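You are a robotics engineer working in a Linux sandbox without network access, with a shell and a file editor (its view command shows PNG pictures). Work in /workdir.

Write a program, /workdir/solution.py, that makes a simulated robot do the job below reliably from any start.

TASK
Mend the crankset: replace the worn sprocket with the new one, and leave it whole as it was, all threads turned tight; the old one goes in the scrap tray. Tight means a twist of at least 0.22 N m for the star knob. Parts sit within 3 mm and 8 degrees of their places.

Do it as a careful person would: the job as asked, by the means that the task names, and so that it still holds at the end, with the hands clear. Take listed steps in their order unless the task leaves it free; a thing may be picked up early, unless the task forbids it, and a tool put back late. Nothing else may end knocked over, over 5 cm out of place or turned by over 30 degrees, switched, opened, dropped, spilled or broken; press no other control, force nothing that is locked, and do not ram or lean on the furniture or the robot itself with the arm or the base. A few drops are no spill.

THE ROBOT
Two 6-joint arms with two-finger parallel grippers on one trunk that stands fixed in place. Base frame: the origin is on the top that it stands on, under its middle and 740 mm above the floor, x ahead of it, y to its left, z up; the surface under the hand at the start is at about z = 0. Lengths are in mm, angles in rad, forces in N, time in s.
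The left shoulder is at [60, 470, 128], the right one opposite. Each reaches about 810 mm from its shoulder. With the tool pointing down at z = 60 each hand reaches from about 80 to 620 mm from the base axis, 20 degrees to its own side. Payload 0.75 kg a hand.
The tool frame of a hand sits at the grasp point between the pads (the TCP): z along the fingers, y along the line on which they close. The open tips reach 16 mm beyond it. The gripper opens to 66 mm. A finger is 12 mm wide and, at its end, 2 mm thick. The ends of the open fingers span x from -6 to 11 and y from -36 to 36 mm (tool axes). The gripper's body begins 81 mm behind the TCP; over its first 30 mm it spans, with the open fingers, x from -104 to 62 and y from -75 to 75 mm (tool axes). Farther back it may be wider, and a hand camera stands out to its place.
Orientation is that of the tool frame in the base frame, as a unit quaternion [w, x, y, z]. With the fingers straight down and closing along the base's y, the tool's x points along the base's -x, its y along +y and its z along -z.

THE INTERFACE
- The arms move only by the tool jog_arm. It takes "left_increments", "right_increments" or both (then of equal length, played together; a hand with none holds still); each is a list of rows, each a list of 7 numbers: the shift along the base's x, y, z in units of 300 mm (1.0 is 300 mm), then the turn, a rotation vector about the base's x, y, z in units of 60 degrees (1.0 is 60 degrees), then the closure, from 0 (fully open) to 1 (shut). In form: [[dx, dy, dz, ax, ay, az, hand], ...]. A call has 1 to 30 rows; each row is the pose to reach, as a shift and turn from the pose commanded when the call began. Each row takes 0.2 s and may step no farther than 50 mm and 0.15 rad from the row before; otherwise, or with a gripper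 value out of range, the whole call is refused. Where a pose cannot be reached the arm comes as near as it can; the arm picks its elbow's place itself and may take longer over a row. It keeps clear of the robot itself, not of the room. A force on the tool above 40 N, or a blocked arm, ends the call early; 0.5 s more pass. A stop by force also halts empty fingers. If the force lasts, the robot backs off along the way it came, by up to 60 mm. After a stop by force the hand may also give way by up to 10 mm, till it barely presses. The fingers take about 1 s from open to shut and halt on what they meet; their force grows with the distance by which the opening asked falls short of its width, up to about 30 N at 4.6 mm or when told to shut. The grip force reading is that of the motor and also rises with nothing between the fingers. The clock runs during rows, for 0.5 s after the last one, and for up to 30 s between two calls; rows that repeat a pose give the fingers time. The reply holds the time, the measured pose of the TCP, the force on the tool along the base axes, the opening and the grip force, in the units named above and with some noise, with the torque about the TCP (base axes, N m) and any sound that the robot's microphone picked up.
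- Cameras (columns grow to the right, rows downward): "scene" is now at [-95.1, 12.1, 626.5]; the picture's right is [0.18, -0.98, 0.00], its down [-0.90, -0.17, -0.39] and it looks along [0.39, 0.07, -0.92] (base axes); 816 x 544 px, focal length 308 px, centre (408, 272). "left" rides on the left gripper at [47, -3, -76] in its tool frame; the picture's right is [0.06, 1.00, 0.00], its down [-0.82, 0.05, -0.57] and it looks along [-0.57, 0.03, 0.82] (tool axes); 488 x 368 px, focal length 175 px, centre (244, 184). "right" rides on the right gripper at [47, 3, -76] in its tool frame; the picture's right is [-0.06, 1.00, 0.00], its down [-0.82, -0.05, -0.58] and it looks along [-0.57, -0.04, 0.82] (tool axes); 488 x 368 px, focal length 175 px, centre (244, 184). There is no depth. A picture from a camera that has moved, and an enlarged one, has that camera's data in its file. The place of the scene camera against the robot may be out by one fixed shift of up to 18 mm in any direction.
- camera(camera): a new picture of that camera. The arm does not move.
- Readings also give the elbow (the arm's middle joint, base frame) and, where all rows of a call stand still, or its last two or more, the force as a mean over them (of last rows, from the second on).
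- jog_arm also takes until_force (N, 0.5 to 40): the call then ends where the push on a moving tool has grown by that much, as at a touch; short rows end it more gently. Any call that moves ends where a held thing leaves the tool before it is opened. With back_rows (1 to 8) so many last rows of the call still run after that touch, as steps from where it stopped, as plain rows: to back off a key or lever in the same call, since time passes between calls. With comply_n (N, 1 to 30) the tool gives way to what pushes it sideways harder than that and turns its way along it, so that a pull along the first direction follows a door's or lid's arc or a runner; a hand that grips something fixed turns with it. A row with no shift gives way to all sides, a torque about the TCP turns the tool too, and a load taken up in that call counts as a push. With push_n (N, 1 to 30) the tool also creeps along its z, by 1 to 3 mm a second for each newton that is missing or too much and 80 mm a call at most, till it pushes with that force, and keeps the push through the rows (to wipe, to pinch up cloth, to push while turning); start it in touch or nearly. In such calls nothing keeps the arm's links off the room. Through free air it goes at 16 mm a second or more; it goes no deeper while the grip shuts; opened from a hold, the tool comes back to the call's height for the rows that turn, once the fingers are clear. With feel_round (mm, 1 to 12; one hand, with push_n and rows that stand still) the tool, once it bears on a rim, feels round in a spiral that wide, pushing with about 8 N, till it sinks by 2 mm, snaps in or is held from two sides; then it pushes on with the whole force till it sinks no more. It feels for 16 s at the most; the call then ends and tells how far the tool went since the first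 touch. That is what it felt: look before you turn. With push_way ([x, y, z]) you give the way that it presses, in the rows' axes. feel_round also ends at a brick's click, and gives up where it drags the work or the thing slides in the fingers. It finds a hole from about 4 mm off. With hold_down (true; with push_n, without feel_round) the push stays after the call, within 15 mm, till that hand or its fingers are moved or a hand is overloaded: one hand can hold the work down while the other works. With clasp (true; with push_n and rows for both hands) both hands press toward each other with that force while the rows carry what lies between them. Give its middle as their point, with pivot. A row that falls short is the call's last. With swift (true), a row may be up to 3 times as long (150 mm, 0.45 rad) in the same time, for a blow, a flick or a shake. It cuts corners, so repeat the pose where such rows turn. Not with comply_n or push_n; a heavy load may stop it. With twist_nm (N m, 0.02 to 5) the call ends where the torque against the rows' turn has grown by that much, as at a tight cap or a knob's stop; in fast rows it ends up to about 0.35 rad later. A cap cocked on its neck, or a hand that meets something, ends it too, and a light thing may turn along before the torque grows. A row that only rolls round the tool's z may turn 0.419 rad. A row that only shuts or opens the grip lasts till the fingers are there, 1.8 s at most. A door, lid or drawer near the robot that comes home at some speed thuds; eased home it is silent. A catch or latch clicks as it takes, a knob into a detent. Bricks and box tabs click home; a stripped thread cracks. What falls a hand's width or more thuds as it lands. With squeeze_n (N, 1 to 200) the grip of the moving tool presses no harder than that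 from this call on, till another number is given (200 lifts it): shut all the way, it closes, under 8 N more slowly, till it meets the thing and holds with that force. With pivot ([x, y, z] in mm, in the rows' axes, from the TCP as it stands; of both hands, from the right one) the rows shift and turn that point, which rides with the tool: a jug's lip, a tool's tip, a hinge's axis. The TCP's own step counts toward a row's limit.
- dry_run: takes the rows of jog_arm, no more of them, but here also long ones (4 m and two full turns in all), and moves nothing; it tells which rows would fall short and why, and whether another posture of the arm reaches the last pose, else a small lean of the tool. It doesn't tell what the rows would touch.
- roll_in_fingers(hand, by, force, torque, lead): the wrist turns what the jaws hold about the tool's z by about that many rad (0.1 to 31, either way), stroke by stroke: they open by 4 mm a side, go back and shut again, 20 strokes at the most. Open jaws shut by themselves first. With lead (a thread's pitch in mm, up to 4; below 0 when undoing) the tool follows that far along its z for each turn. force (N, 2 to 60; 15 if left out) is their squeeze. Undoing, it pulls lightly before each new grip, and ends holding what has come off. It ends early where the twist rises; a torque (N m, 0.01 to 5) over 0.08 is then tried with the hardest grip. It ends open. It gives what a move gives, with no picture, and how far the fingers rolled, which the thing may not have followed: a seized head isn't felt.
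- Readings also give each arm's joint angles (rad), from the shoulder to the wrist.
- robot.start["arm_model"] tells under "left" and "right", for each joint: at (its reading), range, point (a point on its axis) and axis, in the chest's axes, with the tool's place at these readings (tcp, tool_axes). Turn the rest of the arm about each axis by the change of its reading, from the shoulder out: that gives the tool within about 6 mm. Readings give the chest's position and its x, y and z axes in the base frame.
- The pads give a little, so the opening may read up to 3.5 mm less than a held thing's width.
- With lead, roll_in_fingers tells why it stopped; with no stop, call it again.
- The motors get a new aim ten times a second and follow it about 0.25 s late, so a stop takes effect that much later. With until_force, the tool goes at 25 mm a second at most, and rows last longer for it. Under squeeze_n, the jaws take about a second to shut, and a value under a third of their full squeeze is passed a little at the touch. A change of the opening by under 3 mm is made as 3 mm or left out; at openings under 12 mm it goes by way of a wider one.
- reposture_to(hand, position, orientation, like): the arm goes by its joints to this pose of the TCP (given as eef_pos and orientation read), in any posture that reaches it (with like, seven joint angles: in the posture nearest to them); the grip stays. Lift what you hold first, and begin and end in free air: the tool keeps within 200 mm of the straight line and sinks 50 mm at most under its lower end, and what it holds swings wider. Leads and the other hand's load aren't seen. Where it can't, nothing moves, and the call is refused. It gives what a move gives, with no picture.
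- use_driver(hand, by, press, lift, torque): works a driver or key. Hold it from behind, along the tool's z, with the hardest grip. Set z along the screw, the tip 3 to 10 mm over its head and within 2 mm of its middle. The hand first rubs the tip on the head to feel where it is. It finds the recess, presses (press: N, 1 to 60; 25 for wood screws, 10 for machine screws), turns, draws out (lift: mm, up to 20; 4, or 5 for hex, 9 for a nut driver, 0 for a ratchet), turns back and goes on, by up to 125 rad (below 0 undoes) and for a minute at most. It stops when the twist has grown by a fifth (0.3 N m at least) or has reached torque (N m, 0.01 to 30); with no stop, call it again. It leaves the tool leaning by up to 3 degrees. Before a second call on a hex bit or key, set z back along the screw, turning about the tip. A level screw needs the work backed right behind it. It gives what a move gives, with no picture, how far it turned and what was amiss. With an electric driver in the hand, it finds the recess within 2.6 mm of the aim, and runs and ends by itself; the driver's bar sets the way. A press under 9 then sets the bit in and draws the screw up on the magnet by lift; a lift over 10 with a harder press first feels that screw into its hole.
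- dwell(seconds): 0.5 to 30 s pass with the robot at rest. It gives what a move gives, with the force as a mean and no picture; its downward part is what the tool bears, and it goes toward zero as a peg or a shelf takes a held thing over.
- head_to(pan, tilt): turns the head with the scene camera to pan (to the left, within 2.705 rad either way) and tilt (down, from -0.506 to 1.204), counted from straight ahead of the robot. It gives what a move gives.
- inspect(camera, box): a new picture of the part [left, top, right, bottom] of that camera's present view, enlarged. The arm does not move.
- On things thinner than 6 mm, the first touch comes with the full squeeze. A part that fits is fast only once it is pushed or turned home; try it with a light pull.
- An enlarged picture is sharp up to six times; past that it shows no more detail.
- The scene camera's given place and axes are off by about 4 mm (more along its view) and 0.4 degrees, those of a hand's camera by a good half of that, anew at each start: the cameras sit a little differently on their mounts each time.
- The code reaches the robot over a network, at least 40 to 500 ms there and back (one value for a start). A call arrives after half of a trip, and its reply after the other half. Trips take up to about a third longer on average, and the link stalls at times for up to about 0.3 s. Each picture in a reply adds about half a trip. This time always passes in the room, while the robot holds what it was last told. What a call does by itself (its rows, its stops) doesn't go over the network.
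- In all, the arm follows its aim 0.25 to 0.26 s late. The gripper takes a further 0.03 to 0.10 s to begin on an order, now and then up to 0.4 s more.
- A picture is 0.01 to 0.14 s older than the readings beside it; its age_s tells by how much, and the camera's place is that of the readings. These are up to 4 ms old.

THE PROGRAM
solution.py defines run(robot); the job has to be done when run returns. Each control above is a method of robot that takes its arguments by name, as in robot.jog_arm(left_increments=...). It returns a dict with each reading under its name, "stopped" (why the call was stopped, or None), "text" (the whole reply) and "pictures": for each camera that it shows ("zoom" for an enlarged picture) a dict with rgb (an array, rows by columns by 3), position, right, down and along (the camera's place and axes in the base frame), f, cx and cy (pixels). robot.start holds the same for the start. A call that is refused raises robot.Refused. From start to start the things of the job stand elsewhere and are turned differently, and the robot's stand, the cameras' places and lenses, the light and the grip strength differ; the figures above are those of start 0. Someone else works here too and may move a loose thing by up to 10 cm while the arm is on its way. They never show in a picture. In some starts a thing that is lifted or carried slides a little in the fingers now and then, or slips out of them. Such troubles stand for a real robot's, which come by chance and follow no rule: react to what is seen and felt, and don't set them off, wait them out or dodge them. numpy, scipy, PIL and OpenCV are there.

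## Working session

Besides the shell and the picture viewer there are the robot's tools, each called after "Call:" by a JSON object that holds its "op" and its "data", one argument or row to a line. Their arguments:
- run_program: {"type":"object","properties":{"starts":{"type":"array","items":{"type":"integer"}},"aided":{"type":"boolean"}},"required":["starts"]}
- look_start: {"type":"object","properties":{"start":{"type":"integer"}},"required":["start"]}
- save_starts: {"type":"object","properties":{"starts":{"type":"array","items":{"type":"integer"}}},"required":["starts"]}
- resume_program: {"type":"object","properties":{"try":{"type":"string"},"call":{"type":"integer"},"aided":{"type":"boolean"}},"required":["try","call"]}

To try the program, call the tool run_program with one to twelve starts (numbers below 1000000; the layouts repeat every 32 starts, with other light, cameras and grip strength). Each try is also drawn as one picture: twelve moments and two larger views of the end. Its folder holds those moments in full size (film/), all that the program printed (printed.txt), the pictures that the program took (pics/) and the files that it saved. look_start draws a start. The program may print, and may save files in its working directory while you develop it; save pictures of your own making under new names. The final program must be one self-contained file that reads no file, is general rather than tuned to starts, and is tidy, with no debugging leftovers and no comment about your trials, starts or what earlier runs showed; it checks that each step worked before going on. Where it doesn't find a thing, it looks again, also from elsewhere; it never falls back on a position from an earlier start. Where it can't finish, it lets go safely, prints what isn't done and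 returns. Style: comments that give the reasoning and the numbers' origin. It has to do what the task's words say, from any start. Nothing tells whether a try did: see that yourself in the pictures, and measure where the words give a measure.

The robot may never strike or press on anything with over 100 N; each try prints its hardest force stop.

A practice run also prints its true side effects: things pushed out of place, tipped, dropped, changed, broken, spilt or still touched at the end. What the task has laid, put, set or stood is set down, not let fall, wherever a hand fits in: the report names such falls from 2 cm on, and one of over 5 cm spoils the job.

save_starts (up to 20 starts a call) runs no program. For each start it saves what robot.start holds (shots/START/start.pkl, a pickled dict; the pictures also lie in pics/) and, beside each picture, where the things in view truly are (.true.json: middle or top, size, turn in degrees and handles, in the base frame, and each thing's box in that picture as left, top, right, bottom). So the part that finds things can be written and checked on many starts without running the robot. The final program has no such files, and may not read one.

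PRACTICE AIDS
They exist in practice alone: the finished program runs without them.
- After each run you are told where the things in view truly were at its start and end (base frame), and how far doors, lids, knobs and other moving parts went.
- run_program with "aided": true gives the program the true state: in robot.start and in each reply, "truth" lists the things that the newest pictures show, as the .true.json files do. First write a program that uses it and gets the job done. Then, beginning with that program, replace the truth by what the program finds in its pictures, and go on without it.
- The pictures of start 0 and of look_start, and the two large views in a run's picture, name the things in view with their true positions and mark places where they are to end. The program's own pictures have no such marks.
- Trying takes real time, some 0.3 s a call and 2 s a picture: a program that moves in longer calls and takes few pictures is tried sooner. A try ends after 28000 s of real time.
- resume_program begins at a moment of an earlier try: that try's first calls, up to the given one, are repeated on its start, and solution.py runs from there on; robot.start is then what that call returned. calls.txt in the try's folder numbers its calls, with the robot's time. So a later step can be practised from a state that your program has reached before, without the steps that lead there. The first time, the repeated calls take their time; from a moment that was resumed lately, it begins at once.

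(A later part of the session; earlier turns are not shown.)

Call:
{"op": "run_program", "data": {
  "starts": [34,36,37,38,39,40],
  "aided": true
}}

```text
start 34: the program ran to its end; ended at 1318 s after 704 calls; force stops 0; side effects: none; picture: runs/018_start34/film.png
truly, at the start (base frame, mm): new sprocket middle [154.0, 80.0, 11.0], turned -145.0 degrees; shaft spacer middle [50.0, 240.0, 80.0], turned 90.0 degrees; crank arm middle [98.0, 240.0, 122.0], turned 0.0 degrees; star knob middle [50.0, 240.0, 119.0], turned 90.0 degrees; worn sprocket middle [50.0, 240.0, 61.0], turned 90.0 degrees; scrap tray top [70.0, -160.0, 4.0], turned 90.0 degrees
truly, at the end (base frame, mm): new sprocket middle [50.0, 240.0, 61.0], turned 180.0 degrees; shaft spacer middle [50.0, 240.0, 80.0], turned 90.0 degrees; crank arm middle [98.0, 239.0, 122.0], turned -1.0 degrees; star knob middle [50.0, 240.0, 119.0], turned 91.0 degrees; worn sprocket middle [73.0, -160.0, 15.0], turned 94.0 degrees; scrap tray top [70.0, -159.0, 4.0], turned 90.0 degrees
The new sprocket is on, the star knob is tight and the worn one is in the tray.
calls 705 time 1318.0 cpu 73

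start 36: the program ran to its end; ended at 633 s after 354 calls; force stops 0; side effects: cd spacer on the floor; picture: runs/018_start36/film.png
truly, at the start (base frame, mm): new sprocket middle [165.0, 46.0, 11.0], turned -145.0 degrees; shaft spacer middle [100.0, 190.0, 80.0], turned 90.0 degrees; crank arm middle [148.0, 190.0, 122.0], turned 0.0 degrees; star knob middle [100.0, 190.0, 119.0], turned 90.0 degrees; worn sprocket middle [100.0, 190.0, 61.0], turned 90.0 degrees; scrap tray top [120.0, -210.0, 4.0], turned 90.0 degrees; scrap tray middle [120.0, -210.0, 16.0], turned 90.0 degrees
truly, at the end (base frame, mm): new sprocket middle [100.0, 190.0, 61.0], turned -180.0 degrees; shaft spacer middle [1644.0, -1643.0, -727.0], turned -75.0 degrees; crank arm middle [-92.0, 287.0, 13.0], turned -10.0 degrees; star knob middle [-30.0, 180.0, 14.0], turned 120.0 degrees; worn sprocket middle [113.0, -64.0, 11.0], turned 91.0 degrees; scrap tray top [120.0, -210.0, 4.0], turned 90.0 degrees; scrap tray middle [120.0, -210.0, 16.0], turned 90.0 degrees
Stopped: the spacer lies where the hand cannot get at it. Not done: fit the spacer; fit the crank; fit the star knob; scrap the worn sprocket.
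calls 355 time 629.6 cpu 48

start 37: the program ran to its end; ended at 1312 s after 765 calls; force stops 1, the hardest at 40 N; side effects: cd crank was dropped, not set down; cd spacer was dropped, not set down; picture: runs/018_start37/film.png
truly, at the start (base frame, mm): new sprocket middle [194.0, 68.0, 11.0], turned 98.0 degrees; shaft spacer middle [100.0, 240.0, 80.0], turned 90.0 degrees; crank arm middle [148.0, 240.0, 122.0], turned 0.0 degrees; star knob middle [100.0, 240.0, 119.0], turned 90.0 degrees; worn sprocket middle [100.0, 240.0, 61.0], turned 90.0 degrees; scrap tray top [120.0, -160.0, 4.0], turned 90.0 degrees
truly, at the end (base frame, mm): new sprocket middle [100.0, 240.0, 61.0], turned 92.0 degrees; shaft spacer middle [100.0, 240.0, 80.0], turned -90.0 degrees; crank arm middle [148.0, 240.0, 122.0], turned -1.0 degrees; star knob middle [100.0, 240.0, 119.0], turned -149.0 degrees; worn sprocket middle [118.0, -160.0, 15.0], turned 90.0 degrees; scrap tray top [120.0, -160.0, 4.0], turned 90.0 degrees
The new sprocket is on, the star knob is tight and the worn one is in the tray.
calls 766 time 1312.0 cpu 65

start 38: the program ran to its end; ended at 1220 s after 626 calls; force stops 0; side effects: none; picture: runs/018_start38/film.png
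truly, at the start (base frame, mm): new sprocket middle [152.0, 24.0, 11.0], turned 152.0 degrees; shaft spacer middle [100.0, 190.0, 80.0], turned 90.0 degrees; crank arm middle [148.0, 190.0, 122.0], turned 0.0 degrees; star knob middle [100.0, 190.0, 119.0], turned 90.0 degrees; worn sprocket middle [100.0, 190.0, 61.0], turned 90.0 degrees; scrap tray top [120.0, -210.0, 4.0], turned 90.0 degrees; scrap tray middle [120.0, -210.0, 16.0], turned 90.0 degrees
truly, at the end (base frame, mm): new sprocket middle [100.0, 190.0, 61.0], turned -180.0 degrees; shaft spacer middle [100.0, 190.0, 80.0], turned 90.0 degrees; crank arm middle [148.0, 188.0, 122.0], turned -2.0 degrees; star knob middle [100.0, 190.0, 119.0], turned -152.0 degrees; worn sprocket middle [119.0, -209.0, 15.0], turned 91.0 degrees; scrap tray top [120.0, -210.0, 4.0], turned 90.0 degrees; scrap tray middle [120.0, -210.0, 16.0], turned 90.0 degrees
The new sprocket is on, the star knob is tight and the worn one is in the tray.
calls 627 time 1219.8 cpu 44

start 39: the program ran to its end; ended at 1047 s after 669 calls; force stops 0; side effects: none; picture: runs/018_start39/film.png
truly, at the start (base frame, mm): new sprocket middle [230.0, 0.0, 11.0], turned -85.0 degrees; shaft spacer middle [100.0, 140.0, 80.0], turned 90.0 degrees; crank arm middle [148.0, 140.0, 122.0], turned 0.0 degrees; star knob middle [100.0, 140.0, 119.0], turned 90.0 degrees; worn sprocket middle [100.0, 140.0, 61.0], turned 90.0 degrees; scrap tray top [120.0, -260.0, 4.0], turned 90.0 degrees; scrap tray middle [120.0, -260.0, 16.0], turned 90.0 degrees
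truly, at the end (base frame, mm): new sprocket middle [100.0, 140.0, 61.0], turned -90.0 degrees; shaft spacer middle [100.0, 140.0, 80.0], turned 3.0 degrees; crank arm middle [148.0, 139.0, 122.0], turned -2.0 degrees; star knob middle [100.0, 140.0, 119.0], turned -159.0 degrees; worn sprocket middle [111.0, -268.0, 15.0], turned 89.0 degrees; scrap tray top [120.0, -260.0, 4.0], turned 90.0 degrees; scrap tray middle [120.0, -260.0, 16.0], turned 90.0 degrees
The new sprocket is on, the star knob is tight and the worn one is in the tray.
calls 670 time 1047.4 cpu 24

start 40: the program ran to its end; ended at 809 s after 529 calls; force stops 2, the hardest at 40 N; side effects: none; picture: runs/018_start40/film.png
truly, at the start (base frame, mm): new sprocket middle [149.0, -34.0, 11.0], turned -82.0 degrees; shaft spacer middle [150.0, -240.0, 80.0], turned -90.0 degrees; crank arm middle [102.0, -240.0, 122.0], turned -180.0 degrees; star knob middle [150.0, -240.0, 119.0], turned -90.0 degrees; worn sprocket middle [150.0, -240.0, 61.0], turned -90.0 degrees; scrap tray top [130.0, 160.0, 4.0], turned -90.0 degrees; sealed grease tub middle [520.0, -520.0, 30.0], turned -103.0 degrees
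truly, at the end (base frame, mm): new sprocket middle [150.0, -240.0, 61.0], turned -89.0 degrees; shaft spacer middle [150.0, -240.0, 80.0], turned -180.0 degrees; crank arm middle [100.0, -240.0, 119.0], turned -180.0 degrees; star knob middle [564.0, -421.0, 14.0], turned -13.0 degrees; worn sprocket middle [302.0, -270.0, 11.0], turned -90.0 degrees; scrap tray top [130.0, 160.0, 4.0], turned -90.0 degrees; sealed grease tub middle [520.0, -520.0, 30.0], turned -103.0 degrees
Stopped: the right arm's way is blocked. Not done: fit the star knob; scrap the worn sprocket.
calls 530 time 809.2 cpu 26
```

```bash
cd /workdir/dev && python3 s.py 18 | grep -v "LOST\|thud\|==" | head -90
```

```text
## 018_start34
   170 INJECT crank [-83.3 165.6 25.1]
   185 spot crank 88 [17.9 145.2 -3] 43.0 0.74
   199 INJECT spacer [236.5 294.8 28.1]
   210 spot spacer 0 [236.7 295.6 -2.7] 0.0 0.91
   233 reach 5 [-0.1 -0.7 -4.2 0.1 0.1 0] [2 -5 -2]
   272 wiggles 3 fit new sprocket
   340 grasp ODD 0 14 room 3.0
   353 INJECT crank [220.9 375.5 71.2]
   366 spot crank 88 [233.9 371.1 3.8] -19.0 0.69
   367 grasp ODD 39 0 room 76.0
   391 spot crank 88 [244.3 368.1 3] -11.0 0.69
   392 grasp ODD 39 0 room 86.0
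   471 INJECT knob [221.5 176.7 115.3]
   485 spot knob 0 [222.9 179.5 -2.1] -21.0 0.92
   691 grip worn [1.1 -0.3 -6.3 0.5 -0.7 2.8] [-0.4 -0.1 29.1] 0.84 31.1 T[73, -162, 29.0],94,1
## 018_start36
   132 INJECT knob [221.5 278 18.6]
   140 reach 5 [3.7 -1 10.1 -1.2 -1.1 0.1] [-3 8 28]
   141 EARLY [223.1 274.6 17.2]
   149 grip knob [-4.5 3 -4.6 0.1 0 22.2] [3.9 0.8 25.1] 0.23 40.3 T[-27, 180, 24.0],121,1
   149 grip knob [3.1 -1.7 -16.1 0.2 -0.2 21.9] [-5.2 0.6 36.5] 0.86 40.3 T[-27, 180, 24.0],121,1
   182 INJECT crank [-110.8 259.2 67.8]
   197 spot crank 88 [-44.3 284.4 -4.9] 80.0 0.73
   216 INJECT spacer [118.6 196.4 130.2]
   228 shaft spacer [1.3 -0.4 11.3 -0.4 3.4 4] 0.28 T[137, 210, 66.0],47,90
   233 spot spacer 90 [158 227 -0.5] 138.0 0.9
   263 locate new [172.9 48 -1.9] [8.3 6.7 -1.3 0.2 -0 9] 0.14 T[222, 61, 11.0],-143,0
   270 spot new 0 [221.4 56.8 -0.6] 37.0 0.73
   329 grasp ODD 0 14 room -13.0
   331 locate spacer [-45.4 295.9 -1.2] [-0 17 -1.2 -0 -0.1 -1.4] 0.28 T[1644, -1643, -727.0],-75,90
## 018_start37
   140 INJECT knob [264.1 178.5 47.1]
   154 spot knob 0 [265.4 178.1 -0.1] -13.0 0.97
   172 INJECT crank [40.1 197.5 126.9]
   183 shaft crank [3.7 -1.2 20.2 2.3 0.2 -11] 0.38 T[38, 114, 13.0],-19,88
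   189 spot crank 88 [84.4 88 -4.4] -110.0 0.81
   204 INJECT spacer [-24.3 222.2 17.5]
   216 spot spacer 0 [-25.8 220.4 1.1] -30.0 0.86
   285 locate spacer [-2.1 231.6 -0.1] [23.7 11.1 -0.1 0 -0 35.4] 0.05 T[-29, 298, 9.0],56,0
   293 spot spacer 0 [-27.2 297.4 1.3] -34.0 0.95
   307 INJECT spacer [84.1 240.8 135.7]
   319 shaft spacer [-3.6 -0.4 3.9 1.6 -1.3 7.3] 0.44 T[-112, 257, 13.0],67,90
   324 spot spacer 90 [-112.4 258.3 -1.3] 157.0 0.85
   326 grasp ODD 0 14 room -26.0
   326 travel [-112 258 70] -23.0 z 316.0 2 -30 -30
   339 travel [264 330 46] -180.0 z 64.0 2 -29 -29
   340 STOPPED stopped in row 14 (left hand): the force on the tool passed its limit at 40 N (the readings are from after the stop); the c
   362 grasp ODD 40 0 room 53.0
   436 grasp ODD 0 14 room 28.0
   448 INJECT crank [281.4 363.2 131.9]
   461 spot crank 88 [279.6 333.7 -6.4] -78.0 0.75
   462 grasp ODD 49 3 room 37.0
   465 locate crank [276.1 332.1 -1] [1.7 2.5 -1 -0.4 -0.5 -0.3] 0.55 T[223, 330, 13.0],13,88
   558 INJECT knob [101.6 239.2 120.1]
   566 grip knob [0.2 0.4 -6 0.1 -0.3 0.8] [0.4 0.1 25.2] 0.99 40.5 T[100, 240, 126.0],-149,0
## 018_start38
   129 INJECT knob [290.2 142.7 5.7]
   161 INJECT crank [194.9 313.4 27.1]
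   172 spot crank 0 [191.4 306.7 -2.6] -7.0 0.85
   188 INJECT spacer [109.9 191 123.4]
   290 locate spacer [300.2 228.8 -0.2] [9.3 14.6 -0 -0 -0.1 29.2] 0.05 T[221, 247, 9.0],149,0
   293 spot spacer 0 [231.9 250.2 -1.3] -31.0 0.9
   349 INJECT crank [109 191.4 120]
   360 shaft crank [-1.4 -0.3 -7.6 -1.7 3.2 -2.6] 0.47 T[253, 146, 13.0],-179,88
   366 spot crank 88 [208.7 134.7 6.9] -88.0 0.8
   367 grasp ODD 39 0 room 2.0
## 018_start39
   176 INJECT knob [-6.9 216.1 13.3]
   184 reach 5 [-1.7 1 5.4 0.3 -0.4 0.2] [-1 5 10]
   185 EARLY [-7.5 213.9 12.4]
   194 grip knob [-6.3 -0 -6.4 0 0 1.1] [6.9 -0.2 24.9] 0.25 39.4 T[-13, 214, 22.0],135,2
   194 grip knob [0.9 0.4 -15.5 0 0.6 2] [-0 0.1 34.2] 0.96 39.4 T[-13, 214, 22.0],135,2
   242 reach 5 [-2.1 3 0.2 0.4 -0.2 -0.4] [-3 3 -2]
   269 INJECT spacer [283.3 179.3 128]
   281 spot spacer 0 [247.1 125.7 -1.1] 30.0 0.83
   654 locate scrap tray [119.2 -265.7 4.3] [-2.3 -1.7 4.3 0.3 1.9 1.9] 0.52 T[120, -260, 16.0],90,0
## 018_start40
   132 INJECT knob [288.5 -382.9 131.1]
   143 spot knob 180 [410.2 -281.3 -2.4] -12.0 0.98
   159 INJECT crank [46.3 -174.7 22.6]
   171 spot crank 0 [47.4 -180.3 3.4] 153.0 0.86
   190 INJECT spacer [231.8 -293.2 131]
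   203 spot spacer 90 [221.4 -316.8 -2.4] 54.0 0.88
   265 grasp ODD 0 14 room -5.0
   276 reach 5 [-0.4 -0.1 4.4 0.2 0.6 0.1] [-6 -5 22]
   282 INJECT spacer [258.8 -337.3 48.3]
   295 spot spacer 90 [253.1 -338.4 -2.4] 157.0 0.98
   296 grasp ODD 0 14 room 5.0
   325 grasp ODD 40 0 room 39.0
```

```bash
cd /workdir && wc -l src/*.py && cat src/1_geometry.py src/2_shapes.py
```

```text
   95 src/1_geometry.py
  282 src/2_shapes.py
  223 src/3_vision.py
  406 src/4_arm.py
  772 src/5_job.py
 1778 total
"""Replace the worn sprocket of a crankset and put the old one in the scrap tray.

The arm on the crankset's side unscrews the star knob, lays knob, crank, spacer and worn
sprocket on bare spots of the bench, builds the stack up again with the new sprocket and
tightens the knob. The other arm takes the worn sprocket over from the bench between them.

The square holes have only 0.3 mm of play a side, far less than the arms' error. So each
arm is first calibrated with its own camera, every part is located by fitting its outline
to the pictures, and the last fraction of a millimetre is found by feel.

Units are mm, rad, N and N m. Poses are 4 x 4 matrices, in the base frame unless said
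otherwise. Sizes of parts and fingers were measured in enlarged pictures.
"""
from collections import namedtuple
from itertools import product

import cv2
import numpy as np
from numpy.linalg import inv, norm
from scipy.optimize import least_squares
from scipy.spatial.transform import Rotation


class GiveUp(Exception):
    """A step failed in spite of its retries."""


# ---------------------------------------------------------------------------- geometry

def rotation(vector):
    return Rotation.from_rotvec(vector).as_matrix()


def rotvec(matrix):
    return Rotation.from_matrix(matrix[:3, :3]).as_rotvec()


def pose(place=(0, 0, 0), axes=None, yaw=0.0):
    T = np.eye(4)
    T[:3, :3] = rotation([0, 0, yaw]) if axes is None else axes
    T[:3, 3] = place
    return T


def downward(place, yaw):
    """Pose of a hand with the fingers straight down; its camera looks toward `yaw`."""
    return pose(place, yaw=yaw) @ np.diag([-1.0, 1, -1, 1])


def leaning(angle):
    """A turn that tips what is upright toward +x."""
    return pose(axes=rotation([0, angle, 0]))


def raised(T, by):
    return pose([0, 0, by]) @ T


def at_height(T, z):
    return raised(T, z - T[2, 3])


def level(T):
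    """The pose T laid flat on the bench."""
    return pose([*T[:2, 3], 0], yaw=yaw_of(T))


def apply(T, points):
    return np.asarray(points, float) @ T[:3, :3].T + T[:3, 3]


def yaw_of(T):
    """Turn about the vertical. It is read off the y axis, which `downward` leaves alone."""
    return np.arctan2(-T[0, 1], T[1, 1])


def tilt_of(T):
    return np.arccos(np.clip(T[2, 2], -1, 1))


def apart(A, B):
    """Horizontal distance between two poses."""
    return norm(A[:2, 3] - B[:2, 3])


def wrap(angle, period=2 * np.pi):
    return (angle + period / 2) % period - period / 2


def nearest_rotation(matrix):
    """Axes are given rounded, so they have to be made orthonormal again."""
    u, _, v = np.linalg.svd(matrix)
    return u @ v


# ------------------------------------------------------------------------------ shapes
# An outline is an array of edge points, one row (x, y, z, tangent) each, in the frame of
# its thing and as seen from the point `eye`. A part's frame has its origin under the
# middle of its hole. The stand's frame lies on the bench under the shaft, x along the crank.

SHOULDER = 104.0    # top of the square shaft over the bench
STUD_TOP = 115.0    # top of the M8 stud on it
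PITCH = 1.25        # of an M8 thread
HOLE = 6.3          # half the width of the parts' square holes
TRAY_FLOOR = 4.0


def ring(radius, z, n, centre=(0, 0)):
    a = (np.arange(n) + 0.5) * 2 * np.pi / n
    return np.column_stack([centre[0] + radius * np.cos(a), centre[1] + radius * np.sin(a),
                            np.full(n, z), -np.sin(a), np.cos(a), np.zeros(n)])


def around(T, radius, height):
    """Points on both rims of an upright cylinder that stands at the pose T."""
    return apply(T, np.vstack([ring(radius, z, 16)[:, :3] for z in (0, height)]))


def line(a, b, n, margin=0.08):
    a, b = np.array(a, float), np.array(b, float)
    t = np.linspace(margin, 1 - margin, n)[:, None]
    return np.hstack([a + t * (b - a), np.tile((b - a) / norm(b - a), (n, 1))])


def rectangle(half_x, half_y, z, n, margin=0.15):
    c = [(half_x, -half_y, z), (half_x, half_y, z), (-half_x, half_y, z), (-half_x, -half_y, z)]
    return np.vstack([line(c[i - 1], c[i], n, margin) for i in range(4)])


def polar_curve(radius, angles):
    def points(a):
        return np.column_stack([radius(a) * np.cos(a), radius(a) * np.sin(a), 0 * a])
    tangents = points(angles + 1e-4) - points(angles - 1e-4)
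    return np.hstack([points(angles), tangents / norm(tangents, axis=1, keepdims=True)])


def wall_edge(eye, plan, profile):
    """Silhouette of a wall with an anticlockwise ground plan and a profile of (inset, z)."""
    outward = np.column_stack([plan[:, 4], -plan[:, 3]])
    inset, z = np.array(profile, float).T
    offset = ((plan[:, :2] - eye[:2]) * outward).sum(1)
    k = ((offset[:, None] - inset) / (eye[2] - z)).argmax(1)
    return np.column_stack([plan[:, :2] - outward * inset[k, None], z[k], plan[:, 3:]])


def turned(profile, centre=(0, 0)):
    """Corner points of a turned body with a profile of (radius, z)."""
    return np.vstack([ring(r, z, 72, centre)[:, :3] for r, z in profile])


def silhouette(eye, solids, n):
    """The joint outline of convex solids, given by their corners, with up to n points on each."""
    basis = np.linalg.svd(solids[0].mean(0, keepdims=True) - eye)[2]

    def flat(points):
        rays = (points - eye) @ basis.T
        return np.float32(1000 * rays[:, 1:] / rays[:, :1])
    hulls = [points[cv2.convexHull(flat(points), returnPoints=False).ravel()] for points in solids]
    edges = []
    for hull in hulls:
        loop = np.vstack([hull, hull[:1]])
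        length = np.r_[0, np.cumsum(norm(np.diff(flat(loop), axis=0), axis=1))]
        places = (np.arange(n) / n + [[-0.005], [0], [0.005]]) % 1 * length[-1]
        behind, points, ahead = np.dstack([np.interp(places, length, c) for c in loop.T])
        others = [flat(other) for other in hulls if other is not hull]
        seen = [all(cv2.pointPolygonTest(other, p, False) < 0 for other in others)
                for p in flat(points).tolist()]
        edges.append(np.hstack([points, (ahead - behind) / norm(ahead - behind, axis=1)[:, None]])[seen])
    return np.vstack(edges)


def unhidden(eye, edges, cylinders):
    """The edge points that none of the upright cylinders (x, y, r, bottom, top) covers."""
    rays = eye - edges[:, :3]
    slope = rays[:, :2] / rays[:, 2:]
    seen = np.ones(len(edges), bool)
    for x, y, r, bottom, top in cylinders:
        low, high = np.maximum(bottom - edges[:, 2], 0.2), top - edges[:, 2]
        offset = edges[:, :2] - [x, y]
        rise = np.clip(-(offset * slope).sum(1) / ((slope ** 2).sum(1) + 1e-9), low, high)
        seen &= (high <= low) | (norm(offset + slope * rise[:, None], axis=1) > r)
    return edges[seen]


def square_hole(eye, height):
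    """The hole's upper rim and as much of the lower one as shows through it."""
    lower = rectangle(HOLE, HOLE, 0, 8)
    at_top = lower[:, :2] + height / eye[2] * (eye[:2] - lower[:, :2])
    return np.vstack([rectangle(HOLE, HOLE, height, 10), lower[(abs(at_top) < HOLE - 0.4).all(1)]])


STAR = polar_curve(lambda a: 20.1 + 1.76 * np.cos(6 * a), np.arange(-7, 83) * np.pi / 45)
STAR_PROFILE = [(3.1, 10.9), (0, 13.8), (0, 24.9), (3.9, 28)]
# Each two opposite lobes of the knob make one convex solid.
LOBES = [np.vstack([STAR.reshape(2, 3, 15, 6)[:, k, :, :3].reshape(-1, 3) * (1 - inset / 20) + [0, 0, z]
                    for inset, z in STAR_PROFILE]) for k in range(3)]
STEM = turned([(10.3, 0), (11, 0.7), (11, 14)])
SPACER = turned([(12.2, 0), (13.05, 0.9), (13.05, 17.1), (12.2, 18)])
BOSS = turned([(13.2, 0), (13.8, 0.6), (13.8, 15.4), (13.2, 16)])
BAR = np.array([(x, y, z) for x in (5, 108.5) for y in (-8.6, 8.6) for z in (4.4, 13)])
HANDLE = turned([(10.7, 18.6), (11.9, 49.2), (11, 63.9), (9.6, 66)], (99.2, 0))


def knob_outline(eye):
    return wall_edge(eye, STAR, STAR_PROFILE)


def spacer_outline(eye):
    face = ring(12.2, 18, 48)
    return np.vstack([square_hole(eye, 18), silhouette(eye, [SPACER], 56), face[face[:, :2] @ eye[:2] > 0]])


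def crank_outline(eye):
    bar = np.vstack([line((18, -8.6, 0), (80, -8.6, 0), 16), line((80, 8.6, 0), (18, 8.6, 0), 16)])
    return np.vstack([square_hole(eye, 16), wall_edge(eye, bar, [(0, 4.4), (0, 13)]),
                      silhouette(eye, [BOSS], 48), silhouette(eye, [HANDLE], 60)])


def sprocket_outline(eye):
    """What both sprockets share: the hub and four round holes in the 3 mm disc."""
    holes = np.vstack([ring(7.55, 0, 20, (x, y)) for x in (-22.1, 22.1) for y in (-22.1, 22.1)])
    holes = wall_edge(eye, holes * [1, 1, 1, -1, -1, 1], [(0, 0), (0, 3)])
    return np.vstack([unhidden(eye, holes, [(0, 0, 17, 0, 21)]),
                      rectangle(HOLE, HOLE, 21, 10), ring(15.7, 20.6, 24)])


def new_sprocket_outline(eye):
    def radius(angle):
        from_tip = abs(wrap(angle * 12 / np.pi, 1))     # in pitches; there are 24 teeth
        return np.interp(from_tip, [0, 0.04, 0.29, 0.5], [52.5, 52.5, 46.4, 45.4])
    on_teeth = (np.arange(24)[:, None] + [-0.24, -0.15, 0.15, 0.24, 0.5]).ravel() * np.pi / 12
    return np.vstack([sprocket_outline(eye),
                      wall_edge(eye, polar_curve(radius, on_teeth), [(0, 0), (0, 3)])])


def tray_outline(eye):
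    """As seen from above its floor: the rim and the floor's edge."""
    return np.vstack([rectangle(75, 80, 32, 40, 0.05), rectangle(70, 75, TRAY_FLOOR, 15, 0.05)])


def finger_outline(gap):
    """The fingertips' edges in the tool frame."""
    g = gap / 2
    corners = np.array([(10.1, g + 13.2, -4), (6, g + 4.7, 16), (6, g, 16), (-3.1, g, 16),
                        (-10.8, g + 2.2, -4)])
    return np.vstack([line(c[i], c[i + 1], 15)
                      for c in (corners, corners * [1, -1, 1]) for i in (0, 2, 3)])


# A way to grip: the hand's pose about the grip point, and how much clearance in mm it is
# worth to avoid it. With `then`, it only serves to lay the part down again in that posture.
Hold = namedtuple("Hold", "hand cost then")


class Posture:
    """How a part looks and is held when it stands upright."""

    def __init__(self, outline, body, period, colour, grip=(0, 0, 0), width=0):
        self.outline = outline
        self.body = np.array(body, float)   # upright cylinders (x, y, r, bottom, top)
        self.period = period                # the turn after which it looks the same
        self.colour = colour                # its colour patch: name, radius, place on the part
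        self.grip = np.array(grip, float)   # where the TCP goes
        self.width = width                  # between the fingers
        self.round = period < np.pi         # whether they may close on it from any side
        self.frame = np.eye(4)              # the part's own frame in that of the posture
        # A leaning or reversed hand still gets at a part that lies close to the robot.
        self.holds = []
        for yaw in np.arange(0, 24, 1 if self.round else 12) * np.pi / 12:
            for lean in (0, 0.3, -0.3):
                hand, askew = pose(yaw=yaw) @ leaning(lean) @ downward(0, 0), abs(wrap(yaw, period))
                odd = lean or askew > 2
                self.holds.append(Hold(hand, 25 + 20 * abs(lean), self) if odd else Hold(hand, 4 * askew, None))


class Fallen(Posture):
    """The same for a part that has fallen over, in a level frame on the bench under its point
    `middle`: it is turned by `spin` about its own axis, then tipped toward +x."""

    def __init__(self, upright, solids, middle, width, tilt, spin=0.0, righted=None):
        frame = leaning(tilt) @ pose(yaw=spin) @ inv(pose(middle))
        frame = raised(frame, -apply(frame, np.vstack(solids))[:, 2].min())
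        solids, body = [apply(frame, points) for points in solids], []
        for x, y, r, bottom, top in upright.body:
            points = around(frame @ pose([x, y, bottom]), r, top - bottom)
            centre = points.mean(0)[:2]
            body.append((*centre, norm(points[:, :2] - centre, axis=1).max(), 0, points[:, 2].max()))
        colour, radius, patch = upright.colour
        # The knob on its head shows the same six lobes as upright; its bore tells the two apart.
        copies, bore = (6, [ring(4.3, 28, 50)]) if tilt > 3 else (1, [])
        super().__init__(lambda eye: np.vstack([silhouette(eye, solids, 60), *bore]), body,
                         2 * np.pi / copies, (colour, radius, apply(frame, patch)), apply(frame, middle), width)
        self.round, self.frame = False, frame
        # The hand takes it leaning one way and sets it down leaning the other. Its body stays
        # 15 mm off the bench at 40 degrees toward its long side and 50 toward the camera.
        righted = righted or upright
        turn, back = tilt - tilt_of(righted.frame), (0, 0, max(20 - self.grip[2], 0))
        self.holds = [Hold(pose(yaw=k * self.period) @ leaning(share * turn) @ downward(back, yaw), cost, then)
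                      for k in range(copies) for yaw, share, cost, then in
                      ((0, 4 / 9, 0, righted), (np.pi, 5 / 9, 3, righted), (0, 0, 14, self), (np.pi, 0, 14, self))]


class Part:
    """A loose thing and where it is now. It has the attributes of its present posture."""

    def __init__(self, name, seat, *postures):
        self.name = name
        self.seat = seat                    # height of its underside on the shaft
        self.postures = postures            # in the order in which they are tried on a picture
        self.posture = self.upright = next(p for p in postures if not isinstance(p, Fallen))
        self.pose = None
        self.spot = None                    # a free place for it on the bench
        self.place = "bench"                # or "shaft", "hand", "tray"

    def __getattr__(self, name):
        return getattr(self.posture, name)

    def fills(self, gap):
        """Whether shut fingers with this opening hold the part; their pads give by about 1 mm."""
        return abs(gap + 1 - self.width) < 4

    def turns(self, T, sweep=2 * np.pi):
        """The pose T turned in steps over the sweep, as far as that makes it look different."""
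        step = 1.6 / max(norm(self.body[:, :2], axis=1) / 2 + self.body[:, 2])     # 1.6 mm at its rim
        n = round(min(sweep, self.period) / step / 2)
        return [T @ pose(yaw=k * step) for k in range(-n, n + 1)]

    def surroundings(self, T, margin):
        """Points round the part at the pose T, to frame it in a picture."""
        return np.vstack([around(T @ pose([x, y, bottom]), r + margin, top - bottom)
                          for x, y, r, bottom, top in self.body])


def make_parts():
    """Knob, crank, spacer, worn and new sprocket, tray.

    The fingertips reach 16 mm beyond the TCP, so these grips leave them 2 to 5 mm over the
    bench or the sprocket's disc. The crank is held by its bar, near its centre of mass.
    """
    knob = Posture(knob_outline, [(0, 0, 22, 13, 28), (0, 0, 11, 0, 13)], np.pi / 3,
                   ("red", 19, (0, 0, 22)), (0, 0, 21), 41)
    bar = [(x, 0, 11, 3, 14) for x in range(20, 95, 10)]
    crank = Posture(crank_outline, [(0, 0, 14, 0, 16), (100, 0, 12, 3, 66), *bar], 2 * np.pi,
                    ("yellow", 11, (100, 0, 45)), (50, 0, 19), 18)
    spacer = Posture(spacer_outline, [(0, 0, 13, 0, 18)], np.pi / 2,
                     ("yellow", 12, (0, 0, 12)), (0, 0, 19), 26)
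    worn, new = [Posture(outline, [(0, 0, 52, 0, 3), (0, 0, 16, 0, 21)], np.pi / 2,
                         (colour, 46, (0, 0, 3)), (0, 0, 22), 32)
                 for outline, colour in ((sprocket_outline, "rust"), (new_sprocket_outline, "steel"))]
    walls = [(x, y, 6, 0, 32) for x, y in rectangle(72, 77, 0, 16, 0)[:, :2]]
    # A knob that has fallen lies on its rim, on rim and stem (1 rad), or on its head.
    by_lobes = knob, [STEM, *LOBES], (0, 0, 20), 41
    on_side = [Fallen(*by_lobes, tilt, k * np.pi / 12) for tilt in (np.pi / 2, 1) for k in range(4)]
    by_handle = crank, [BOSS, BAR, HANDLE], (99.2, 0, 42), 23, 1.54
    return (Part("star knob", 105, Fallen(*by_lobes, np.pi, righted=on_side[0]), knob, *on_side),
            Part("crank", 89, crank, Fallen(*by_handle, np.pi / 2), Fallen(*by_handle, -np.pi / 2)),
            Part("spacer", 71, spacer, Fallen(spacer, [SPACER], (0, 0, 11), 26, np.pi / 2)),
            Part("worn sprocket", 50, worn), Part("new sprocket", 50, new),
            Part("scrap tray", 0, Posture(tray_outline, walls, np.pi, ("red", 74, (0, 0, 16)))))


def outline_on_shaft(part, z):
    """A part's outline at height z on the shaft, without what the shaft hides."""
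    shaft = [(0, 0, 6.2, 0, SHOULDER - z), (0, 0, 4.2, 0, STUD_TOP - z)]
    return lambda eye: unhidden(eye, part.outline(eye), shaft)


def stand_outline(stack):
    """Outline of the stand with these parts on its shaft: its plate and the sprocket's holes."""
    bearing = [(0, 0, 30, 8, 36), (0, 34, 14, 8, 22), (0, -34, 14, 8, 22), (0, 0, 9, 8, STUD_TOP)]
    covers = bearing + [c + [0, 0, 1, p.seat, p.seat] for p in stack for c in p.body]
    edges = [rectangle(50, 70, 8, 40, 0.02)]
    if stack:
        edges += [ring(7.3, 53, 14, (x, y)) for x in (-22, 22) for y in (-22, 22)]
    return lambda eye: unhidden(eye, np.vstack(edges), covers)
```

```bash
cd /workdir && cat src/3_vision.py
```

```text
# ------------------------------------------------------------------------------ vision

class View:
    """A picture with its camera."""

    def __init__(self, picture):
        self.focal = picture["f"]
        self.centre = np.array([picture["cx"], picture["cy"]]) - 0.5
        axes = np.column_stack([picture["right"], picture["down"], picture["along"]])
        self.pose = pose(picture["position"], nearest_rotation(axes))
        # The square root evens out the grain between dark and bright areas.
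        self.image = cv2.GaussianBlur(np.sqrt(np.float32(picture["rgb"]) + 4), (0, 0), 1.0)
        self.size = np.array(self.image.shape[1::-1])
        self.open = np.pad(np.ones(self.size[::-1] - 6, np.uint8), 3)

    def pixels(self, points):
        local = (points - self.pose[:3, 3]) @ self.pose[:3, :3]
        return self.centre + self.focal * local[..., :2] / np.maximum(local[..., 2:], 1)

    def colours(self, pixels):
        return cv2.remap(self.image, np.float32(pixels), None, cv2.INTER_LINEAR,
                         borderMode=cv2.BORDER_REPLICATE)

    def shows(self, pixels):
        index = np.clip(np.round(pixels), 0, self.size - 1).astype(int)
        return self.open[index[..., 1], index[..., 0]] > 0

    def cover(self, points, convex=True):
        """Leave out what lies behind these points, such as a finger."""
        corners = np.int32(np.round(self.pixels(points)))
        cv2.fillPoly(self.open, [cv2.convexHull(corners) if convex else corners], 0)

    def hide(self, part, T):
        for x, y, r, bottom, top in part.body:
            self.cover(around(T @ pose([x, y, bottom]), r + 1.5, top - bottom))

    def project(self, outline, T):
        """The outline's visible points, with their pixels and normals in the picture."""
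        edges = outline(apply(inv(T), self.pose[:3, 3]))
        edges = edges[self.shows(self.pixels(apply(T, edges[:, :3])))]
        pixels = self.pixels(apply(T, edges[:, :3]))
        along = self.pixels(apply(T, edges[:, :3] + 0.1 * edges[:, 3:])) - pixels
        along /= norm(along, axis=1, keepdims=True) + 1e-12
        return edges[:, :3], pixels, along[:, ::-1] * [1, -1]

    def box_round(self, points, most=4.0):
        """The box, in the picture's own proportions, to enlarge for these points."""
        pixels = np.clip(self.pixels(points), 0, self.size)
        low, high = pixels.min(0), pixels.max(0)
        size = np.round(self.size * np.clip(((high - low) / self.size).max(), 1 / most, 1))
        corner = np.round(np.clip((low + high - size) / 2, 0, self.size - size))
        return [int(c) for c in np.r_[corner, corner + size]]

    def nearest_edges(self, pixels, normals, reach):
        """For each point the best edge within `reach` pixels along its normal, and its contrast."""
        steps = np.arange(-reach - 1, reach + 1.01, 0.5)
        across = pixels[:, None] + steps[:, None] * normals[:, None]
        along = normals[:, None, ::-1] * [-1, 1]
        profile = sum(self.colours(across + k * along) for k in (-1.5, 0, 1.5)) / 3
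        slope = norm(profile[:, 2:] - profile[:, :-2], axis=2)
        before, here, after, steps = slope[:, :-2], slope[:, 1:-1], slope[:, 2:], steps[2:-2]
        peak = (here >= before) & (here >= after) & (here > 0.12)   # weaker ones are grain
        best = np.arange(len(pixels)), (peak * np.sqrt(here) * np.exp(-(steps / reach) ** 2)).argmax(1)
        between = 0.25 * (after - before) / np.maximum(2 * here - before - after, 1e-6)
        shift = (steps + peak * between)[best]
        return pixels + shift[:, None] * normals, (peak * here)[best]


def search(view, outline, guesses, reach):
    """Slide each guessed pose up to `reach` mm across the picture; give the best match."""
    camera = view.pose[:3, 3]
    depth = max((guesses[0][:3, 3] - camera) @ view.pose[:3, 2], 30)
    span = int(min(reach * view.focal / depth, 100)) + 2
    gx, gy = cv2.Sobel(view.image, -1, 1, 0) / 8, cv2.Sobel(view.image, -1, 0, 1) / 8
    strength = []                           # of the edges in each of eight directions
    for a in np.arange(8) * np.pi / 8:
        c, s = np.float32(np.cos(a)), np.float32(np.sin(a))
        edge = np.clip(norm(gx * c + gy * s, axis=2) - 0.7 * norm(gy * c - gx * s, axis=2), 0, 0.5)
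        edge = cv2.GaussianBlur(cv2.dilate(edge, np.ones((3, 3))), (0, 0), 1.5)
        strength.append(np.pad(edge * view.open, span))
    best_score, best = 0, guesses[0]
    for guess in guesses:
        for scale in (1, 0.95, 1.05):
            T = pose((scale - 1) * (guess[:3, 3] - camera)) @ guess
            points, pixels, normals = view.project(outline, T)
            directions = np.round(np.arctan2(normals[:, 1], normals[:, 0]) * 8 / np.pi) % 8
            score = np.zeros((2 * span + 1, 2 * span + 1), np.float32)
            for (x, y), k in zip(np.round(pixels).astype(int), directions.astype(int)):
                score += strength[k][y:y + 2 * span + 1, x:x + 2 * span + 1]
            _, top, _, where = cv2.minMaxLoc(score)
            if top > best_score:
                depth = (apply(T, points).mean(0) - camera) @ view.pose[:3, 2]
                shift = (np.array(where) - span) * depth / view.focal
                best_score, best = top, pose(view.pose[:3, :2] @ shift) @ T
    return best


def refine(views, outline, T, doubt, expected=None, pivot=(0, 0, 0), reaches=(8, 6, 4, 3, 2, 2)):
    """Fit the pose T to the edges in the views; give it with the share of points that match.

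    `doubt` says how far the shifts along and turns about the thing's own axes, at its point
    `pivot`, are likely to differ from `expected`. That settles what a picture leaves open.
    """
    expected = T if expected is None else expected
    stiffness = np.diag(1 / np.square(doubt))
    to_pivot = pose(pivot)
    for reach in reaches:
        matches = []
        for view in views:
            points, pixels, normals = view.project(outline, T)
            if len(points):
                matches.append((view, points, normals, *view.nearest_edges(pixels, normals, reach)))
        if sum(len(m[1]) for m in matches) < 20:
            return T, 0.0
        contrast = np.concatenate([m[4] for m in matches])
        levers = np.vstack([m[1] for m in matches]) - pivot

        def misses(trial):
            return np.concatenate([((found - view.pixels(apply(trial, points))) * normals).sum(1)
                                   for view, points, normals, found, _ in matches])
        for _ in range(4):
            miss = misses(T)
            J = np.column_stack([(miss - misses(T @ pose(0.01 * e))) / 0.01 for e in np.eye(3)])
            J = np.hstack([J, np.cross(levers, J)])
            weight = np.minimum(contrast / 0.4, 1) / (1 + (miss / (0.3 * reach)) ** 2) ** 2
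            weight /= (0.5 * reach) ** 2
            back = inv(T @ to_pivot) @ expected @ to_pivot
            step = np.linalg.solve(J.T @ (J * weight[:, None]) + stiffness,
                                   J.T @ (weight * miss) + stiffness @ np.r_[back[:3, 3], rotvec(back)])
            T = T @ to_pivot @ pose(step[:3], rotation(step[3:])) @ inv(to_pivot)
    dev_fit(matches, T, (contrast > 0) & (abs(misses(T)) < 1))  #DEV
    return T, np.mean((contrast > 0) & (abs(misses(T)) < 1))


# Maps of the bench have a cell every 3 mm and cover all that the arms reach from above.
CELL = 3.0
GRID = np.stack(np.meshgrid(np.arange(-330, 570, CELL), np.arange(-660, 660, CELL), indexing="ij"), -1)


def cell_of(xy):
    index = np.round((np.asarray(xy)[..., :2] - GRID[0, 0]) / CELL).astype(int)
    index = np.clip(index, 0, np.array(GRID.shape[:2]) - 1)
    return index[..., 0], index[..., 1]


def disc(radius):
    n = int(radius / CELL)
    return np.uint8(np.hypot(*np.mgrid[-n:n + 1, -n:n + 1]) * CELL <= radius)


def distance_to(mask):
    return CELL * cv2.distanceTransform(np.uint8(~mask), cv2.DIST_L2, 5)


class TopView:
    """A picture redrawn from above for things at height z, in colours relative to the bench.

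    Ratios to the bench's own colour cancel the light and the camera's colour cast.
    """

    def __init__(self, view, z, blur=0.5):
        points = np.dstack([GRID, np.full(GRID.shape[:2], z)])
        pixels = view.pixels(points)
        self.seen = view.shows(pixels) & (apply(inv(view.pose), points)[..., 2] > 20)
        r, g, b = cv2.split(np.log(cv2.GaussianBlur(view.colours(pixels), (0, 0), blur) ** 2 + 4))
        # The strip between the two arms' feet is bench for certain.
        strip = self.seen & (abs(GRID[..., 0] - 70) < 120) & (abs(GRID[..., 1]) < 360)
        bench = strip if strip.sum() > 500 else self.seen
        self.light, self.redness, self.yellowness = [c - np.median(c[bench]) for c in (g, r - g, g - b)]

    def likeness(self, colour):
        """From 0 to 1, how well each cell has that colour."""
        saturation = np.hypot(self.redness, self.yellowness)
        if colour == "steel":
            return self.seen * (saturation < 0.25) * np.clip(self.light + 0.1, 0, 1)
        # Hues lie at 4 to 14 degrees for knob and tray, 30 for rust, 60 to 78 for handle and brass.
        low, high, least = {"red": (-15, 19, 0.55), "rust": (19, 45, 0.3), "yellow": (48, 95, 0.4)}[colour]
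        hue = np.degrees(np.arctan2(self.yellowness, self.redness))
        return np.float32(self.seen & (hue > low) & (hue < high) & (saturation > least))

    def patches(self, colour, radius, allowed=True, count=4):
        """Places (x, y) of round patches of that colour and size amid bench, the likeliest first."""
        inner, gap, outer = disc(radius), disc(1.2 * radius + 6), disc(1.2 * radius + 18)
        band = outer - np.pad(gap, (len(outer) - len(gap)) // 2)

        def mean(values, area):
            return cv2.filter2D(np.float32(values), -1, np.float32(area / area.sum()))
        likeness = self.likeness(colour)
        score = allowed * (mean(likeness, inner) - mean(likeness, band)) * mean(self.bare(), band) ** 2
        found = []
        while len(found) < count and score.max() > 0.02:
            found.append(GRID.reshape(-1, 2)[score.argmax()])
            score[norm(GRID - found[-1], axis=2) < 1.5 * radius + 12] = 0
        return found

    def red_rectangle(self, sides):
        """The pose of a red area with about these sides, the shorter along its x; or None."""
        red = cv2.morphologyEx(np.uint8(self.likeness("red")), cv2.MORPH_CLOSE, disc(9))
        for contour in cv2.findContours(red, cv2.RETR_EXTERNAL, cv2.CHAIN_APPROX_NONE)[0]:
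            middle, size, angle = cv2.minAreaRect(np.float32(GRID[contour[:, 0, 1], contour[:, 0, 0]]))
            if (abs(np.sort(size) - sides) < 25).all():
                return pose([*middle, 0], yaw=np.radians(angle + 90 * (size[0] > size[1])))
        return None

    def bare(self):
        """Where the empty bench shows. The floor beyond its edge is yellower by about 0.1."""
        alike = (abs(self.redness) < 0.1) & (abs(self.yellowness) < 0.055) & (abs(self.light) < 0.5)
        return cv2.morphologyEx(np.uint8(alike & self.seen), cv2.MORPH_CLOSE, disc(7)) > 0

    def white_sheets(self, known):
        """White areas that stand out from their ground: the instruction card, a tall tent."""
        white = np.uint8(self.seen & (self.light > 0.5) & ~known)
        white = cv2.morphologyEx(white, cv2.MORPH_CLOSE, disc(15))
        sheets = np.zeros(white.shape, bool)
        for contour in cv2.findContours(white, cv2.RETR_EXTERNAL, cv2.CHAIN_APPROX_SIMPLE)[0]:
            inside = cv2.fillPoly(np.zeros_like(white), [cv2.convexHull(contour)], 1) > 0
            around = (abs(distance_to(inside) - 12) < 6) & self.seen
            if inside.sum() * CELL ** 2 > 600 and around.any() and \
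                    np.percentile(self.light[inside], 75) - np.median(self.light[around]) > 0.5:
                sheets |= inside
        return sheets
```

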